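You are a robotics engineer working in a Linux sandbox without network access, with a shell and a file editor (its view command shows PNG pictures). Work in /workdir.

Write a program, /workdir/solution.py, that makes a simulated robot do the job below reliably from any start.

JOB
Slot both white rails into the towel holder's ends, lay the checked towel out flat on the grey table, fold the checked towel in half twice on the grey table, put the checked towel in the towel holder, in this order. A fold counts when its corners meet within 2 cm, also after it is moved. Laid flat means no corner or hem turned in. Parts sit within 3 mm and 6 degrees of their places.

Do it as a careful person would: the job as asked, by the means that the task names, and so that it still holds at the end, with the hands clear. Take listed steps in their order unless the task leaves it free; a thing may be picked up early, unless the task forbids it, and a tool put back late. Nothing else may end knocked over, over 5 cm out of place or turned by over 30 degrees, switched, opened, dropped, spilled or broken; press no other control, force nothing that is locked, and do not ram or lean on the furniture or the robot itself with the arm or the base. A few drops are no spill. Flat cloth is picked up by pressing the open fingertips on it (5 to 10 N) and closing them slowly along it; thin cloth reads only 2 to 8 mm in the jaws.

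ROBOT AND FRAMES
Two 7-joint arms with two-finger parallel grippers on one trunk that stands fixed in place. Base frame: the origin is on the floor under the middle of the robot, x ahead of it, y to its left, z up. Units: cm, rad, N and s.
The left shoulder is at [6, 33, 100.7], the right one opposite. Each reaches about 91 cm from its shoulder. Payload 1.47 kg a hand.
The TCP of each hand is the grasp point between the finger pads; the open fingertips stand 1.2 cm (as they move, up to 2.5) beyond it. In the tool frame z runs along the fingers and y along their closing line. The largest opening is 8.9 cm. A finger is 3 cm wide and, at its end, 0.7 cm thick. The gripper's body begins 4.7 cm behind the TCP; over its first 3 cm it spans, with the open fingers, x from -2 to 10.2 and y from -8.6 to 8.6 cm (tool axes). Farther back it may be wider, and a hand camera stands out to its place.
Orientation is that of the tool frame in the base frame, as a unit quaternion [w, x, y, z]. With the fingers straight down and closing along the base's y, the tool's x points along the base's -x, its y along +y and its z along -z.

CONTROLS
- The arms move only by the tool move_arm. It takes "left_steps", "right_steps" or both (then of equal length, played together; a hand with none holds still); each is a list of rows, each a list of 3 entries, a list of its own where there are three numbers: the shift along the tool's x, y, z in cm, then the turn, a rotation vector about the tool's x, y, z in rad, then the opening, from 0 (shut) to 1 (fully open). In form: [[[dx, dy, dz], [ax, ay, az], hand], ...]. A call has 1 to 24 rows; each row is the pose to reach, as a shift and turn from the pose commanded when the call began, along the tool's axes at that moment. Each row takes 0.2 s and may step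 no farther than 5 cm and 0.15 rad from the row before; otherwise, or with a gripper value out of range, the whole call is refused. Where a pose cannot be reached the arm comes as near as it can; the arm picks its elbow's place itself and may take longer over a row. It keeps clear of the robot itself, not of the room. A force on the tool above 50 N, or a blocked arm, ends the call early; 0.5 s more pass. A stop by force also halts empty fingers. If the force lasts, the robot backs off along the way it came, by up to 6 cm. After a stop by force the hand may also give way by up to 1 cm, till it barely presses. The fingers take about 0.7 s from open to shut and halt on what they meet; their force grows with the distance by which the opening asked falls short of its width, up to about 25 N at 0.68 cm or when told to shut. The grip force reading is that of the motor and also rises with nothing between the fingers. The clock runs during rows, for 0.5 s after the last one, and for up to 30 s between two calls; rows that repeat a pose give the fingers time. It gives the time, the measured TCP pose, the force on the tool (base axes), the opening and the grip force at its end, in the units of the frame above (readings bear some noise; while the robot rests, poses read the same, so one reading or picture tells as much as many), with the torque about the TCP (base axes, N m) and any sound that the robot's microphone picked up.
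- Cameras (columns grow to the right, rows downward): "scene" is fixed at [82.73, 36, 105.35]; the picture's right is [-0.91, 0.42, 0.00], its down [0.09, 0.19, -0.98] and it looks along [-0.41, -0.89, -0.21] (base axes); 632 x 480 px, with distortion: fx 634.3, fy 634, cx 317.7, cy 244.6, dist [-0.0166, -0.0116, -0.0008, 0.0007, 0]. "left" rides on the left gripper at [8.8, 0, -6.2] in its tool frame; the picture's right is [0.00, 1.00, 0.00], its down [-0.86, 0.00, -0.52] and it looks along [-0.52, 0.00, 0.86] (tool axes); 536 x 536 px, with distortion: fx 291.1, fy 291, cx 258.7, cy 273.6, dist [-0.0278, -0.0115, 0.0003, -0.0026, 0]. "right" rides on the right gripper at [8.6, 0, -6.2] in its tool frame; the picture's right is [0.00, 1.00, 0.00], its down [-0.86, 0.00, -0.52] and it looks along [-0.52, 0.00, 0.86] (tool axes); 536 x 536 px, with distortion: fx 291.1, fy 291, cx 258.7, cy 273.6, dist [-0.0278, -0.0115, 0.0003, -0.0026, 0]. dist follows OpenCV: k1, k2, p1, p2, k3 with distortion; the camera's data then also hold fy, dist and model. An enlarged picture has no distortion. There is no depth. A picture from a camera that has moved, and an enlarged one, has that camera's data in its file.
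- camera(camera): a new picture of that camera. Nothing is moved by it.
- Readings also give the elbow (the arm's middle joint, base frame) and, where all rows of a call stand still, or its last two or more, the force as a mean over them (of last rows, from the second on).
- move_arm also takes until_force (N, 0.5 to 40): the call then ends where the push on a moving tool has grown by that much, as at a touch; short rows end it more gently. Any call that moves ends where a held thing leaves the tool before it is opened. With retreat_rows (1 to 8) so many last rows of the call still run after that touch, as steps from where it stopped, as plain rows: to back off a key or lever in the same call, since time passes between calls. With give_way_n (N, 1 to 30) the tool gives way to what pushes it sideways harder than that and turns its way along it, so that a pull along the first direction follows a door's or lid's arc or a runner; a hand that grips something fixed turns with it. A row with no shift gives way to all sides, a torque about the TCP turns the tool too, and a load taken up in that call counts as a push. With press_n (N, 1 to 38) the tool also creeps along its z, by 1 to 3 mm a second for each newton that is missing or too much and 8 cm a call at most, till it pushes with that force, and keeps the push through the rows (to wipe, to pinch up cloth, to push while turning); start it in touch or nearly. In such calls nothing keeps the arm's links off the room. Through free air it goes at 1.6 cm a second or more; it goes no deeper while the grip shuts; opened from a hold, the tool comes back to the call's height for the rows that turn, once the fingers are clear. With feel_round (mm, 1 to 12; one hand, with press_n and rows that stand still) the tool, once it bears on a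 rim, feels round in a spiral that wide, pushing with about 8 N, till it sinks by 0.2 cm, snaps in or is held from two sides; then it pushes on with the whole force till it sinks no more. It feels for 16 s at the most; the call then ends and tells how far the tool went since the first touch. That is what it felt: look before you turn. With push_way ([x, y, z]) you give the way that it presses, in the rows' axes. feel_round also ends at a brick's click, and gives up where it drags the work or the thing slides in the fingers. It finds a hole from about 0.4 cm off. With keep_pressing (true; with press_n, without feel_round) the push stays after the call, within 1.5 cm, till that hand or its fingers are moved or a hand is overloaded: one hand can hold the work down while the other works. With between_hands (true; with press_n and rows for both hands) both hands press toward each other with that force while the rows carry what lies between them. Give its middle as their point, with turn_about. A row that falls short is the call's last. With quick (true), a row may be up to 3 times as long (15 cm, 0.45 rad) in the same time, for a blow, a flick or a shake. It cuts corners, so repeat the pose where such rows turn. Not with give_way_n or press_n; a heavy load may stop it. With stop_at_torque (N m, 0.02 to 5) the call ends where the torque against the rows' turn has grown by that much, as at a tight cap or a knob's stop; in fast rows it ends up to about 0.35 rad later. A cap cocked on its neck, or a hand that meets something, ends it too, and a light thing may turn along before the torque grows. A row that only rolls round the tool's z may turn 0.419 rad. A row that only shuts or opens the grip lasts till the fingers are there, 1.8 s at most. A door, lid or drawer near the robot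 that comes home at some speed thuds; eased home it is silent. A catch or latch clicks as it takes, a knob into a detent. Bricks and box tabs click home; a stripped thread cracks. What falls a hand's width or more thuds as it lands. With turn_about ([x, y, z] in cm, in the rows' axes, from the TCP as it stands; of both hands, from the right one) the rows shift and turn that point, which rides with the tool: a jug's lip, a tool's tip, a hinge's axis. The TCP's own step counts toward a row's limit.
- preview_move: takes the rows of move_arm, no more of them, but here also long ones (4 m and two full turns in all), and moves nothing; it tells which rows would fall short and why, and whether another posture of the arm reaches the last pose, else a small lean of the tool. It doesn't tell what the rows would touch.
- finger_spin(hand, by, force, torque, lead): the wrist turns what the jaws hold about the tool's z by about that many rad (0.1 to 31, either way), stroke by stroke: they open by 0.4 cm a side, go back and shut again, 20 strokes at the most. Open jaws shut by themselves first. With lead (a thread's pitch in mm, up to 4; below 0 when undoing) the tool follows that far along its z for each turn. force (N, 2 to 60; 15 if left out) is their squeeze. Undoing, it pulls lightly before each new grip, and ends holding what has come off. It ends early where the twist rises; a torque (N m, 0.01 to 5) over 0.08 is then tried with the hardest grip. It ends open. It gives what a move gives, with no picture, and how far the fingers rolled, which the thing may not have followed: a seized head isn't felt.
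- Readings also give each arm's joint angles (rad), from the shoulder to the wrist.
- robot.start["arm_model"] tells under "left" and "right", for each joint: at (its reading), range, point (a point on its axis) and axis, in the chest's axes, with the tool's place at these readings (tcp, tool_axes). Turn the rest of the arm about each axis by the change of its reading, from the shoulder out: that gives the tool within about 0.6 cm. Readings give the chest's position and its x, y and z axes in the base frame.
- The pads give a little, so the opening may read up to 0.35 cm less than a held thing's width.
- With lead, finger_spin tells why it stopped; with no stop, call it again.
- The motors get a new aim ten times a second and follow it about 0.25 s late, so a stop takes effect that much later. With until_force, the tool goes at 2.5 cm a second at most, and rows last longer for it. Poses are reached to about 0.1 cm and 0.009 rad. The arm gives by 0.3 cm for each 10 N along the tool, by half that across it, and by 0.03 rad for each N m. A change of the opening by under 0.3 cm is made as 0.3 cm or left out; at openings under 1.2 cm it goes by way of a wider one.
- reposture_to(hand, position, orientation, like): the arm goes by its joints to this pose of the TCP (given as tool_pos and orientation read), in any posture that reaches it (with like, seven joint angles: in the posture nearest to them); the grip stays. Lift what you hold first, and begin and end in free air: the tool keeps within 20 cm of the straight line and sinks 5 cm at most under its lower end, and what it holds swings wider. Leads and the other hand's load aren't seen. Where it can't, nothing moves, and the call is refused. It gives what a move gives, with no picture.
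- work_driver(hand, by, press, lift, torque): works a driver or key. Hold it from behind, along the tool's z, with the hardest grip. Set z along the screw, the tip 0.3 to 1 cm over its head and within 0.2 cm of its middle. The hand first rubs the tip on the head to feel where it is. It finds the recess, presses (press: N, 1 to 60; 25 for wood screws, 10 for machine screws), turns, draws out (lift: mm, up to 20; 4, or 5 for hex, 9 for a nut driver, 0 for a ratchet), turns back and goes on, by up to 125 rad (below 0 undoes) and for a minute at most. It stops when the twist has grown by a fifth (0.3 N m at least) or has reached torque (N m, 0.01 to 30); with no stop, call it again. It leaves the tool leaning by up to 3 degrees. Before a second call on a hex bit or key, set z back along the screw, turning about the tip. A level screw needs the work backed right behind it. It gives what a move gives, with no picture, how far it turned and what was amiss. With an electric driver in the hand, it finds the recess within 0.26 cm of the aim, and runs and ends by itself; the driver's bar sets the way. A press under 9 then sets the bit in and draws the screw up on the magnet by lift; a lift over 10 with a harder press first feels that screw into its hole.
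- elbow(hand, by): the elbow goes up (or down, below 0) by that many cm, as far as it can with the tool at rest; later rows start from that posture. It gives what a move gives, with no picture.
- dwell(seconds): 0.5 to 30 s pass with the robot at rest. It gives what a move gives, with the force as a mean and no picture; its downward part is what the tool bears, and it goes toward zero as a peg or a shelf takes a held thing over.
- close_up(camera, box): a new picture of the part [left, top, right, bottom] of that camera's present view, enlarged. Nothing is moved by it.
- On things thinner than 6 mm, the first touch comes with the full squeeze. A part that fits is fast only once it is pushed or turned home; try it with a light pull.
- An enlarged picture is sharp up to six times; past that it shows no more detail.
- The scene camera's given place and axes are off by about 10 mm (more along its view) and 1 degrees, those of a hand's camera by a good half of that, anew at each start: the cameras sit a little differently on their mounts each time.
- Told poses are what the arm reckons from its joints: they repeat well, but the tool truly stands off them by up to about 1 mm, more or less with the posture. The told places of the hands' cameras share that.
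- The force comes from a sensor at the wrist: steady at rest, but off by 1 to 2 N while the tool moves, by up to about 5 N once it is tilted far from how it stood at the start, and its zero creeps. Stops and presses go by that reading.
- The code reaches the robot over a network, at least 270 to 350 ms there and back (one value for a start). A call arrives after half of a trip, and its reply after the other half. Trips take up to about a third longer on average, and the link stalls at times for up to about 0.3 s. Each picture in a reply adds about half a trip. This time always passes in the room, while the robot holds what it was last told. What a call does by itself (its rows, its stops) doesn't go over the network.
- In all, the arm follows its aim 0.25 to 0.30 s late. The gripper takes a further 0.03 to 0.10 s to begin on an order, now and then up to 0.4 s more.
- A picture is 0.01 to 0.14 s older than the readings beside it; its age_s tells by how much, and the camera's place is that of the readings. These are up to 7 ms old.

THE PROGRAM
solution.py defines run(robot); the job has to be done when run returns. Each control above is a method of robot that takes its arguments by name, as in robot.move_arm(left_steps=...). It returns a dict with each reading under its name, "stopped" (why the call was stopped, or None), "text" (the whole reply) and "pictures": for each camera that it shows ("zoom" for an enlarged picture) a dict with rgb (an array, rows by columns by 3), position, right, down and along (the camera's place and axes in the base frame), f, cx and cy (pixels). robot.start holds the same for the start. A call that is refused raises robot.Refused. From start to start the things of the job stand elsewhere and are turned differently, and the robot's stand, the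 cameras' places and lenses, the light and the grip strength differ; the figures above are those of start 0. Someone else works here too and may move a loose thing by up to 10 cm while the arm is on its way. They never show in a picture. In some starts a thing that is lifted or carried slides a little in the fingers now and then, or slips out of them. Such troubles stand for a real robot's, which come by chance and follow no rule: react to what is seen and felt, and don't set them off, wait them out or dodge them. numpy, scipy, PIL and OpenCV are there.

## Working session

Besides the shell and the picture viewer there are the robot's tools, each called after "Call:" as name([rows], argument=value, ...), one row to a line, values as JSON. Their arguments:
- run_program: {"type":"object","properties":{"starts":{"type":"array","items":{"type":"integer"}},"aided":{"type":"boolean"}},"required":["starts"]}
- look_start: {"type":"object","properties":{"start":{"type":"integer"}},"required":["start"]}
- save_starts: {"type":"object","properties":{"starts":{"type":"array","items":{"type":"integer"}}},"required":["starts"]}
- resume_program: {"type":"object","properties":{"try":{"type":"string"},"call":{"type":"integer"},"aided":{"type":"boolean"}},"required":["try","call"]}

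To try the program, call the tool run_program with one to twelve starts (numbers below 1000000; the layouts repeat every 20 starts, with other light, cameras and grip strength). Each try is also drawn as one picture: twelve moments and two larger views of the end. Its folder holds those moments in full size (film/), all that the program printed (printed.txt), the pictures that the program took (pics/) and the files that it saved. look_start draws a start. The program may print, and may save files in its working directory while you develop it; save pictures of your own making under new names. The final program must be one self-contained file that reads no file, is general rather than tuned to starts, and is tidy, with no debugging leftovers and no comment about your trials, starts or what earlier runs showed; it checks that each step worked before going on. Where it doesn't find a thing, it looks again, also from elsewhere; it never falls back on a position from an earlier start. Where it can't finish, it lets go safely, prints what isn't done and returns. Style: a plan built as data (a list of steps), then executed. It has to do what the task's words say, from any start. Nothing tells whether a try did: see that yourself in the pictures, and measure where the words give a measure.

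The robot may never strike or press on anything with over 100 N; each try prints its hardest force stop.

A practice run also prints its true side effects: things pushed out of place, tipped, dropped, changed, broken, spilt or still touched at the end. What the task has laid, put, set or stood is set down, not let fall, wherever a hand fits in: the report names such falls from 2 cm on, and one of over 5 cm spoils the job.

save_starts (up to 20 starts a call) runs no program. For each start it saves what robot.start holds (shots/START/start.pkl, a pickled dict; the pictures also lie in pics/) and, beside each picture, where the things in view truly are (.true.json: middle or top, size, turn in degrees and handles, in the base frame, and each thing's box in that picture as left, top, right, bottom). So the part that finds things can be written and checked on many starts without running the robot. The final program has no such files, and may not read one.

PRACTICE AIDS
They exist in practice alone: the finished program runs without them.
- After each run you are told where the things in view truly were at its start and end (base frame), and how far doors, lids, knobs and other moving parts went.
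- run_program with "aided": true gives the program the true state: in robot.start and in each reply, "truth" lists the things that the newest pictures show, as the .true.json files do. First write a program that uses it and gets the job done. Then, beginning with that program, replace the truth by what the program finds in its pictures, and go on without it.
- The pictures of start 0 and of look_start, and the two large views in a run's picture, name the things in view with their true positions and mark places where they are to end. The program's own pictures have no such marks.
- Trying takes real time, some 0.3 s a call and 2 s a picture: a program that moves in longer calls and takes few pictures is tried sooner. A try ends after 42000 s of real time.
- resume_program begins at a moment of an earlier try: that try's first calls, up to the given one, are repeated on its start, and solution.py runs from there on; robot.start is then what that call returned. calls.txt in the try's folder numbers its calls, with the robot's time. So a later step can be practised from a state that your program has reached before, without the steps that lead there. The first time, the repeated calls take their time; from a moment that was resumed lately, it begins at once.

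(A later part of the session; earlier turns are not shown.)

```bash
cd /workdir
for s in 300 301 303 306 307 311 302 308; do echo == $s; grep -E "^(folded|notch|TROUBLE|STEP see)" runs/091_start$s/log.txt | cut -c1-75 | tail -11; done
```

```text
== 300
STEP see that the first fold meets 467.2
folded [33.79 23.49 33.25 23.57] 0.36 [34.08, 23.98] [ 66.78 -23.4   52.92 
STEP see that the second fold meets 544.6
folded [23.6  16.58 23.76 17.31] 0.56 [23.94, 17.39] [ 46.52   1.78  46.46 
notch 0.89
folded [23.64 16.67 23.75 17.19] 0.45 [24.16, 17.34] [ 76.16 -14.03  64.77 
notch 0.75
STEP see that it lies folded in the holder 612.1
folded [23.95 16.72 21.   17.72] 0.89 [23.91, 18.05] [ 63.58 -46.19  39.77 
notch 1.14
== 301
STEP see that the first fold meets 413.4
folded [33.59 23.35 33.1  23.53] 0.4 [33.78, 23.91] [ 66.35 -26.27  50.42  
STEP see that the second fold meets 498.6
folded [23.34 16.54 23.71 17.25] 0.64 [24.08, 17.22] [ 46.43  -5.07  46.82 
notch 2.37
TROUBLE Trouble("the towel's corners do not meet")
== 303
STEP see that the first fold meets 406.6
folded [33.64 23.14 33.51 23.49] 0.46 [33.84, 23.77] [ 63.01 -23.75  55.77 
STEP see that the second fold meets 484.3
folded [23.32 16.48 23.43 17.19] 0.55 [23.85, 17.25] [ 46.48   2.01  46.89 
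notch 0.15
folded [23.35 17.14 23.38 16.48] 0.59 [23.89, 17.38] [ 53.1  -24.93  48.66 
notch 0.15
STEP see that it lies folded in the holder 544.6
folded [22.82 17.7  23.35 16.47] 0.74 [23.88, 17.67] [ 59.85 -57.04  57.61 
notch 0.6
== 306
STEP see that the first fold meets 437.4
folded [33.67 23.34 33.2  23.53] 0.41 [33.95, 23.84] [ 76.77 -13.63  62.92 
STEP see that the second fold meets 516.4
folded [23.37 16.55 23.62 17.16] 0.6 [23.82, 17.26] [ 47.62   3.71  47.67 -
notch 0.9
folded [23.25 16.52 23.77 17.14] 0.64 [24.0, 17.22] [ 53.87  -0.35  46.79 -
notch 0.6
STEP see that it lies folded in the holder 573.5
folded [23.06 16.15 22.9  17.67] 0.65 [23.74, 17.6] [ 44.07 -31.4   36.67 -
TROUBLE Trouble("the towel's corners do not meet")
== 307
TROUBLE Slipped('stopped in row 6 (right hand): the held thing left the too
TROUBLE Trouble('no corner lies next to the held one')
TROUBLE Trouble("the towel's far hem does not lie open")
STEP see that the first fold meets 1094.5
folded [33.83 23.54 33.47 23.42] 0.53 [33.99, 23.9] [ 71.81 -16.99  58.09  
STEP see that the second fold meets 1170.2
folded [23.15 16.7  23.19 17.29] 0.44 [23.81, 17.44] [ 48.47  10.05  45.4  
notch 1.9
TROUBLE Trouble("the towel's corners do not meet")
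== 311
STEP see that the first fold meets 512.3
folded [33.6  23.37 33.26 23.56] 0.45 [34.16, 23.86] [ 70.9  -19.88  50.96 
STEP see that the second fold meets 594.9
folded [23.75 17.37 23.31 16.63] 0.73 [23.8, 17.5] [ 62.65 -24.19  63.08  -
notch 0.89
folded [23.3  16.59 23.84 17.36] 0.67 [24.07, 17.42] [ 70.8  -17.86  65.39 
notch 0.88
STEP see that it lies folded in the holder 665.0
folded [23.98 16.84 23.94 17.7 ] 1.16 [25.34, 17.78] [ 67.99 -49.07  44.01 
TROUBLE Trouble("the towel's corners do not meet")
== 302
STEP see that the first fold meets 456.6
folded [33.43 22.92 33.41 23.17] 0.66 [34.0, 23.79] [ 68.93  -8.51  41.11  
TROUBLE Missed('the jaws do not catch the lower layer')
STEP see that the first fold meets 605.5
folded [32.74 22.96 30.35 23.05] 0.74 [32.73, 24.35] [ 67.49  -8.35  39.06 
STEP see that the second fold meets 696.4
folded [23.27 16.36 22.77 19.82] 1.39 [23.74, 19.63] [ 47.6    4.16  41.56 
TROUBLE Trouble("the towel's corners do not meet")
== 308
TROUBLE Slipped('stopped in row 4 (right hand): the held thing left the too
STEP see that the first fold meets 664.1
folded [33.62 23.34 33.33 23.4 ] 0.62 [33.9, 23.78] [68.93  0.64 57.31 32.2
STEP see that the second fold meets 740.1
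folded [23.44 16.37 23.35 17.33] 0.63 [23.96, 17.63] [52.85 21.6  47.92 -1.
notch 2.16
TROUBLE Trouble("the towel's corners do not meet")
```

```bash
cd /workdir; for s in 302 304 308 300; do echo == $s; awk '/STEP lay the towel flat/{f=1} /STEP pinch its new/{f=0} f' runs/091_start$s/log.txt | grep -E "TRUTH|flat\?|crease|^folded" | tail -9 | cut -c1-190; done
```

```text
== 302
   TRUTH [[20.4, -20.4, 0.1], [25.8, 12.3, 0.1], [-20.9, 20.2, 0.1], [-25.2, -12.0, 1.2]] [54.13 -9.58] 1.0 75.2 pairs [46.4 47.4 33.1 32.5 57.9 56.5]
flat? [46.73 33.29 47.48 33.14] 0.71 [0.36, 0.36, 0.71, 0.38] [ 79.44   2.88  33.34  10.52  28.08 -22.34  74.94 -29.96]
crease [53.95 -9.73] -8.45 skew -15.17
   TRUTH [[18.4, -20.4, 0.2], [23.8, 12.7, 0.1], [-18.9, 20.1, 0.1], [-23.2, -12.3, 1.2]] [54.33 -9.57] 0.92 75.8 pairs [42.4 43.3 33.5 32.7 55.1 53.2]
   TRUTH [[-1.6, -17.2, 4.2], [2.9, 15.8, 3.8], [2.0, 16.5, 3.9], [-3.5, -15.2, 4.6]] [53.45 -9.45] 0.05 101.7 pairs [ 2.9  1.1 33.4 32.2 34.  31.7]
   TRUTH [[14.5, -9.5, 0.8], [-13.0, 9.5, 0.2], [-13.5, 9.3, 0.1], [12.1, -9.4, 0.1]] [58.52  7.17] 0.41 78.8 pairs [ 2.5  0.5 33.4 31.7 33.7 31.4]
   TRUTH [[14.5, -9.6, 0.9], [-13.2, 9.6, 0.2], [-13.4, 9.6, 0.1], [12.1, -9.5, 0.1]] [54.45  0.93] 0.51 76.5 pairs [ 2.4  0.3 33.6 31.9 33.9 31.7]
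folded [33.43 22.92 33.41 23.17] 0.66 [34.0, 23.79] [ 68.93  -8.51  41.11  10.02  28.08  -8.83  55.74 -27.57]
   TRUTH [[14.5, -9.6, 0.9], [-13.2, 9.6, 0.2], [-13.4, 9.6, 0.1], [12.1, -9.5, 0.1]] [54.45  0.93] 0.52 75.0 pairs [ 2.4  0.3 33.6 31.9 33.9 31.7]
== 304
   TRUTH [[-19.6, -21.7, 0.1], [-26.2, 10.4, 1.6], [19.2, 21.8, 0.1], [26.5, -10.4, 0.5]] [53.38 -2.95] 1.0 75.6 pairs [47.4 46.8 32.7 33.  58.2 56.7]
flat? [47.59 33.53 47.64 33.45] 0.38 [0.38, 0.31, 0.38, 0.32] [ 73.08  19.08  26.75   8.18  34.02 -24.55  80.38 -13.56]
crease [53.56 -2.71] 12.56 skew 12.69
   TRUTH [[-17.7, -21.2, 0.1], [-24.1, 10.8, 2.0], [17.3, 21.4, 0.1], [24.5, -11.0, 0.5]] [53.7  -3.05] 0.93 76.0 pairs [43.4 42.8 32.8 33.3 55.2 53.3]
   TRUTH [[3.6, -16.4, 4.0], [-4.5, 15.2, 4.6], [-3.3, 16.8, 4.0], [4.1, -15.6, 4.2]] [53.17 -3.1 ] 0.06 101.7 pairs [ 1.   2.1 32.6 33.2 33.9 32. ]
   TRUTH [[10.9, -12.5, 0.1], [-10.8, 10.8, 0.1], [-10.8, 13.7, 0.1], [10.6, -11.9, 0.6]] [64.78  3.32] 0.42 79.0 pairs [ 0.8  2.9 31.8 33.4 34.  31.2]
   TRUTH [[11.1, -12.5, 0.2], [-10.8, 11.0, 0.1], [-10.8, 13.6, 0.1], [10.6, -12.2, 0.6]] [59.02 -1.43] 0.51 76.6 pairs [ 0.7  2.6 32.1 33.5 34.1 31.6]
folded [34.02 23.55 33.4  23.28] 0.57 [34.18, 23.88] [ 70.34 -13.75  48.6   12.42  30.79  -2.99  52.34 -28.51]
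   TRUTH [[11.1, -12.5, 0.2], [-10.8, 11.0, 0.1], [-10.8, 13.6, 0.1], [10.6, -12.2, 0.6]] [59.02 -1.43] 0.52 74.8 pairs [ 0.7  2.6 32.1 33.5 34.1 31.6]
== 308
   TRUTH [[26.2, 12.0, 0.1], [20.1, -20.2, 1.2], [-26.1, -12.0, 0.1], [-20.2, 20.2, 0.7]] [62.3   6.45] 1.0 75.2 pairs [47.1 46.9 32.7 32.8 57.5 57.1]
flat? [47.04 33.27 47.21 32.97] 0.64 [0.27, 0.14, 0.64, 0.46] [ 88.38  18.3   42.16  27.03  35.93  -5.65  82.37 -14.12]
crease [62.21  6.39] -10.64 skew 2.24
   TRUTH [[24.4, 12.5, 0.1], [18.0, -20.0, 1.2], [-24.2, -12.4, 0.1], [-18.2, 20.0, 0.7]] [62.5   6.42] 0.92 75.8 pairs [43.3 42.9 33.1 33.  54.6 54. ]
   TRUTH [[3.5, 16.5, 4.0], [-1.1, -16.1, 4.2], [-3.3, -16.1, 4.0], [0.9, 15.8, 4.5]] [61.5   6.42] 0.06 101.5 pairs [ 2.7  2.2 32.9 32.2 33.3 32. ]
   TRUTH [[-5.2, 16.5, 0.1], [5.9, -14.6, 1.4], [5.5, -15.4, 0.1], [-6.3, 13.6, 0.1]] [69.78 18.12] 0.41 78.9 pairs [ 3.1  1.6 33.  31.3 33.6 30.8]
   TRUTH [[-5.4, 16.5, 0.1], [5.6, -15.0, 1.4], [5.9, -15.2, 0.1], [-6.1, 13.8, 0.1]] [62.65 15.75] 0.5 76.6 pairs [ 2.8  1.4 33.3 31.4 33.7 31.1]
folded [33.62 23.34 33.33 23.4 ] 0.62 [33.9, 23.78] [68.93  0.64 57.31 32.2  35.48 23.92 46.95 -7.37]
   TRUTH [[-5.4, 16.5, 0.1], [5.6, -15.0, 1.4], [5.9, -15.2, 0.1], [-6.1, 13.8, 0.1]] [62.65 15.75] 0.52 75.4 pairs [ 2.8  1.4 33.3 31.4 33.7 31.1]
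== 300
   TRUTH [[24.7, -15.2, 0.7], [22.6, 18.0, 0.1], [-24.9, 15.2, 0.1], [-22.4, -18.0, 0.2]] [ 57.5  -10.35] 1.0 74.8 pairs [47.2 47.6 33.4 33.2 58.2 57.6]
flat? [47.63 33.35 47.48 33.18] 0.5 [0.17, 0.31, 0.5, 0.1] [ 80.09   7.49  32.55   4.62  35.06 -28.63  82.44 -25.61]
crease [ 57.54 -10.53] 4.19 skew -11.03
   TRUTH [[22.8, -15.5, 0.6], [20.5, 18.1, 0.1], [-23.0, 15.3, 0.1], [-20.4, -17.9, 0.1]] [ 57.67 -10.4 ] 0.93 76.2 pairs [43.3 43.6 33.7 33.3 55.2 54.5]
   TRUTH [[2.1, -17.0, 4.1], [-1.0, 16.5, 3.7], [-1.5, 16.8, 3.7], [0.3, -16.3, 3.9]] [ 57.58 -10.35] 0.06 101.6 pairs [ 1.9  0.6 33.5 33.2 34.  32.8]
   TRUTH [[6.9, -15.5, 0.7], [-6.5, 15.2, 0.2], [-7.0, 15.4, 0.1], [6.5, -15.0, 0.1]] [66.47 -4.67] 0.42 78.9 pairs [ 0.9  0.5 33.5 33.3 33.9 32.9]
   TRUTH [[6.9, -15.6, 0.7], [-6.6, 15.2, 0.2], [-6.9, 15.5, 0.1], [6.6, -15.0, 0.1]] [59.7  -7.88] 0.51 76.5 pairs [ 0.9  0.4 33.6 33.4 34.  33. ]
folded [33.79 23.49 33.25 23.57] 0.36 [34.08, 23.98] [ 66.78 -23.4   52.92   7.42  31.6   -2.44  45.17 -32.8 ]
   TRUTH [[6.9, -15.6, 0.7], [-6.6, 15.2, 0.2], [-6.9, 15.5, 0.1], [6.7, -15.0, 0.1]] [59.73 -7.88] 0.52 74.7 pairs [ 0.9  0.4 33.6 33.4 34.  33. ]
```

```bash
cd /workdir && wc -l src/* && ls dev | tr '\n' ' ' && ls runs | tail -15 && nproc && free -g
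```

```text
    76 src/00_head.py
   249 src/10_arms.py
   146 src/20_view.py
   288 src/30_holder.py
   302 src/40_rails.py
   257 src/50_cloth.py
   491 src/60_towel.py
   194 src/70_folds.py
   173 src/80_stow.py
    92 src/90_plan.py
  2268 total
all.txt base.py build.sh c4.py c5.py c6.py cal4.py e1.py e10.py e11.py e12.py e2.py e3.py e4.py e5.py e6.py e7.py e8.py e9.py ed.py f1.py f2.py fl.py g1.py h1.py h10.py h11.py h12.py h13.py h14.py h15.py h16.py h17.py h18.py h19.py h2.py h20.py h21.py h22.py h23.py h24.py h25.py h3.py h30.py h4.py h5.py h6.py h7.py h8.py h9.py hist.py k1.py k2.py kit.py l1.py l2.py last.sh lay.py log.py maps.py mkstate.py mock.py mont.py p1.py pic.sh q1.py q2.py q3.py q4.py q5.py q6.py r1.py r2.py r3.py r4.py r5.py r6.py s1.py sc.py short.py show.sh src_053 src_081 src_082 src_083 states.py t1.py t10.py t11.py t12.py t13.py t2.py t20.py t21.py t22.py t23.py t24.py t25.py t26.py t27.py t3.py t4.py t5.py t6.py t7.py t8.py t9.py tools.py u1.py u10.py u11.py u2.py u5.py u6.py u7.py u8.py u9.py undef.py v.sh var.py which.py zs.py 088_start288
089_start288
090_start288
091_start300
091_start301
091_start302
091_start303
091_start304
091_start305
091_start306
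091_start307
091_start308
091_start309
091_start310
091_start311
2
               total        used        free      shared  buff/cache   available
Mem:               3           0           3           0           0           3
Swap:              0           0           0
```

```bash
cd /workdir && cat src/70_folds.py
```

```text
# ---------------------------------------------------------------- folding the towel

CREASE_GAP, RIDGE_GAPS, RIDGE_STANDS = 4.8, (5.1, 5.7, 6.5), 3.1
HEM_INSET, CLOSED_INSET = 1.8, 1.0
RIDGE_LIFT = 4.0
TWO_LAYERS = (0.325, 1.0)
BRUSH, LOW_LEAN, RETREAT = 11.0, 0.75, 2.8


@dataclass
class Fold:
    """How a fold is made: the hands pinch the crease at both ends, lift it and lay it down toward the robot.

    turn is the hands' yaw against the way ahead, and landing tells what the place needs where the towel is laid.
    lean is how far the hands lie back as the towel first touches: the less it bends there, the less its layers shift.
    A double towel is laid down in one quick stroke, which gives its layers no time to shift.
    """
    double: bool
    turn: float
    lean: float
    landing: Needs


FIRST_FOLD = Fold(False, PI / 2, 0.6, Needs(
    (0.5, 1.1),
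    (("anything", 3.5, (12, 15, 17, 17)), ("low things", 2, (18, 0, 18, 17)), ("tall things", 2, (22, 20, 25, 17))),
    ((SHOULDER["left"], (10, 0), 40, 67), (SHOULDER["right"], (-10, 0), 34, 67), (SHOULDER["right"], (-19, 15), 28, 99),
     (SHOULDER["right"], (-11, -15), 34, 99),
     (np.zeros(2), (-19, 15), 28, 99), (SHOULDER["left"], (23, 15), 40, 78), (SHOULDER["right"], (23, -15), 40, 78))))
SECOND_FOLD = Fold(True, 3 * PI / 2, 1.4, Needs(
    (-0.35, 0.1),
    (("anything", 5, (9, 15, 14, 12)), ("low things", 2, (20, 0, 13, 13)), ("tall things", 2, (22, 9, 13, 21))),
    ((SHOULDER["left"], (20, 10), 40, 77), (SHOULDER["right"], (20, -10), 40, 77), (SHOULDER["left"], (-8, 10), 50, 99),
     (SHOULDER["right"], (-8, -10), 45, 99), (np.zeros(2), (-8, 0), 46, 99))))

Outline = collections.namedtuple("Outline", "ground distance length width stray taper notch")
HALF = Outline(TABLE_Z + 0.4, 36, 34.8, 25.2, 1.6, 1.5, None)
QUARTER = Outline(TABLE_Z + 0.8, 30, 24.7, 17.85, 1.3, 1.0, 1.65)
STOWED = Outline(FLOOR_Z + 0.8, 30, 25.2, 18.2, 1.5, 1.5, 1.8)


class Folder(TowelHands):
    """Folds the flat towel. packet is where it lies after a fold, facing along the crease to the left."""

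    def __init__(self, arms, spreader):
        super().__init__(arms)
        self.spreader = spreader
        self.packet = self.crease = self.half = self.flap = None

    def find_crease(self, fold):
        """Finds the line that halves the towel's long sides; gives where the hands are to pinch it, along those sides."""
        corners = self.spreader.cloth.quadrangle()[0]
        ends, sides = (corners[[0, 2]] + corners[[1, 3]]) / 2, corners[[0, 3]] - corners[[1, 2]]
        left, right = HEM_INSET, CLOSED_INSET if fold.double else HEM_INSET
        ahead = self.packet.angle - PI if fold.double else self.spreader.lane.angle
        self.crease = Spot(ends.mean(0), nearest_turn(angle_of(ends[1] - ends[0]) - PI / 2, ahead)).moved(0, (right - left) / 2)
        self.half = (np.linalg.norm(ends[1] - ends[0]) - left - right) / 2
        self.flap = np.linalg.norm(sides, axis=1).mean() / 2
        self.turns = dict.fromkeys(HANDS, fold.turn + nearest_turn(angle_of(sides.sum(0)) - self.crease.angle, 0))
        log("crease", self.crease.centre, math.degrees(self.crease.angle), "skew", 1000 * (self.turns["left"] - fold.turn))
        self.arms.go(self.pair(self.crease, self.half + 4, 21, gap=CREASE_GAP))
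        return {hand: (self.crease.at(0, SIDE[hand] * self.half), self.crease.angle + self.turns[hand]) for hand in HANDS}

    def pinch_single(self):
        self.pinch(self.find_crease(FIRST_FOLD), CREASE_GAP)
        truth('scene')

    def pinch_ridge(self, hand, place):
        """Pinches a ridge in both layers, and lifts it a little to feel that the lower one comes along.

        The fingers press only till the ridge stands, since they would pin the lower layer down.
        """
        places = {hand: place}
        for gap in RIDGE_GAPS:
            self.touch_down(places, gap)
            self.work_jaws(places, [gap, *np.linspace(gap, RIDGE_STANDS, 5)], press_n=PRESS)
            log(shot(hand, 'p1'))
            self.work_jaws(places, [RIDGE_STANDS] * 3 + [2.2, 0.0], rise=0.8)
            log("pinch", [(hand, self.arms.fingertips(hand), self.arms.width(hand), self.arms.force(hand)[2])])
            self.arms.go(self.over(places, TABLE_Z + 2.2, 0.0), step=1, rest=1)
            log("lifted", self.arms.width(hand))
            log(shot(hand, 'lifted'))
            if not excess(self.arms.width(hand), *TWO_LAYERS):
                self.arms.holding.add(hand)
                return
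            self.flatten_ridge(places)
        raise Missed("the jaws do not catch the lower layer")

    def flatten_ridge(self, places):
        self.arms.go(self.over(places, TABLE_Z + 0.4, 0.0), step=1.4)
        self.unpinch(places, CREASE_GAP, HOVER_Z)

    def pinch_double(self):
        """Raises a ridge from the edge where the layers are joined, and then pinches it at the hems."""
        places = self.find_crease(SECOND_FOLD)
        self.pinch_ridge("right", places["right"])
        span = 2 * self.half - 3
        lifted = self.crease.at(0, span - math.sqrt(span**2 - RIDGE_LIFT**2) - self.half)
        self.move(self.over({"right": (lifted, places["right"][1])}, TABLE_Z + 0.3 + RIDGE_LIFT, 0.0), step=1.4)
        try:
            self.pinch_ridge("left", places["left"])
        except Missed:
            self.flatten_ridge({"right": places["right"]})
            raise
        truth('scene')

    def fold_path(self, fold, landing, lean):
        """The legs that carry the hanging towel to a landing, brush it down there, jerk it straight and leave it.

        The jerk takes up the slack that friction would leave in the outer layers. Each stage of the last three
        is a way ahead of where the crease is to lie, a height and a lean.
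        """
        crease, drop, low = self.crease, self.flap - 1.2, min(lean, LOW_LEAN)
        end = landing.moved(-drop / 2)
        start = end.moved(drop + BRUSH + 3)
        carry = [self.pair(Spot(crease.centre + share * (start.centre - crease.centre), crease.angle + share * (start.angle - crease.angle)),
                           self.half, drop + 4) for share in np.linspace(0, 1, 5)] + [self.pair(start, self.half, drop + 4, lean)]
        brush = [(drop + BRUSH + 2, drop + 1.2, lean)]
        jerk = [(3.5, 2, low), (1.5, 1.2, low), (0.5, 1, low), (0, 0.8, low)]
        if fold.double:
            jerk[:0] = [(drop + 2, drop - 5, lean), (9.5, 4, (lean + low) / 2), (7.5, 1.5, low), (7.5, 1.5, low),
                        (10, 2.3, low), (13, 3, low), (13, 3, low)]
        else:
            brush += [(drop + 2, drop - 3.5, lean), (9, 3.5, (lean + low) / 2), (7.5, 1.5, low), (13, 3, low)]
        leave = [(-RETREAT * math.sin(low), 0.35 + RETREAT * math.cos(low), low), (4, 19, low)]
        return carry, *([self.pair(end.moved(ahead), self.half, height, leant, gap) for ahead, height, leant in part]
                        for part, gap in ((brush, 0.0), (jerk, 0.0), (leave, 1.5)))

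    def choose_landing(self, fold):
        """The best place for the folded towel that the arms can follow it to, and the lean that they manage there."""
        landings = list(self.spreader.table.spots(*fold.landing))
        for k, less in sorted(itertools.product(range(len(landings)), range(4)), key=lambda way: way[0] + 5 * way[1]):
            way = landings[k], fold.lean * (1 - 0.15 * less)
            if self.arms.can_go(*itertools.chain(*self.fold_path(fold, *way))):
                return way
        return landings[0], 0.3

    def fold(self, fold):
        """Lifts the pinched crease and lays the towel down."""
        landing, lean = self.choose_landing(fold)
        log("landing", landing.centre, math.degrees(landing.angle), lean)
        carry, brush, jerk, leave = self.fold_path(fold, landing, lean)
        self.move(carry[0], step=2.5)
        truth('scene')
        if fold.double and min(self.arms.width(hand) for hand in HANDS) < TWO_LAYERS[0]:
            raise Slipped("the lower layer has left the jaws")
        self.move(*carry[1:], step=2, rest=3)
        self.move(*brush, step=2)
        log("hover", [self.arms.readings[hand + "_joint angles"] for hand in HANDS])
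        truth('scene')
        self.arms.dash(jerk)
        log("laid", [self.arms.readings[hand + "_joint angles"] for hand in HANDS])
        truth('scene')
        self.spreader.where, self.packet = landing.centre, Spot(landing.centre, landing.angle + PI / 2)
        self.arms.holding.clear()
        self.arms.go({hand: self.arms.shifted(hand, 0, 1.5) for hand in HANDS})
        with contextlib.suppress(OutOfReach):
            self.arms.go(leave[0], step=1)
            self.arms.go(leave[1])
        log("left", [self.arms.readings[hand + "_joint angles"] for hand in HANDS])
        self.arms.park()

    def locate(self, outline):
        """Finds where the folded towel lies now."""
        corners = self.spreader.observe(outline.distance, outline.ground).quadrangle()[0]
        self.packet = Spot(corners.mean(0), nearest_turn(angle_of((corners[[0, 3]] - corners[[1, 2]]).sum(0)), self.packet.angle))
        self.spreader.hems = heading(self.packet.angle + (0 if outline is HALF else PI / 2))
        dump("packet", self.packet)

    def check(self, outline):
        """Sees that the folded towel has no more than the outline that it has when its corners meet."""
        self.locate(outline)
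        cloth = self.spreader.cloth
        corners, stray = cloth.quadrangle()
        sides, (length, width) = side_lengths(corners), cloth.chart.box_round(cloth.mask)[2:]
        log("folded", sides, stray, (length, width), corners.ravel())
        truth()
        if (stray > outline.stray or length > outline.length or width > outline.width or abs(sides[1] - sides[3]) > outline.taper or
                (outline.notch and self.measure_notch(corners, outline.ground) > outline.notch)):
            raise Trouble("the towel's corners do not meet")
        if outline is not STOWED and self.spreader.table.room(corners, "low things").min() < 0:
            raise Trouble("the folded towel does not lie on the bare table")

    def measure_notch(self, corners, ground):
        """Looks closely at the place where the towel's four corners lie on each other."""
        k = np.argmin(np.linalg.norm(corners - self.packet.at(TOWEL_LENGTH / 4, -TOWEL_WIDTH / 4), axis=1))
        view = self.spreader.eye.look(corners[k], 21)
        dump("corner", (view, corners, k))
        cloth = Cloth(view, corners[k], self.spreader.table.edge, ground)
        notch = cloth.notch(corners[k], [unit(corners[(k + side) % 4] - corners[k]) for side in (-1, 1)])
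        log("notch", notch)
        return notch
```

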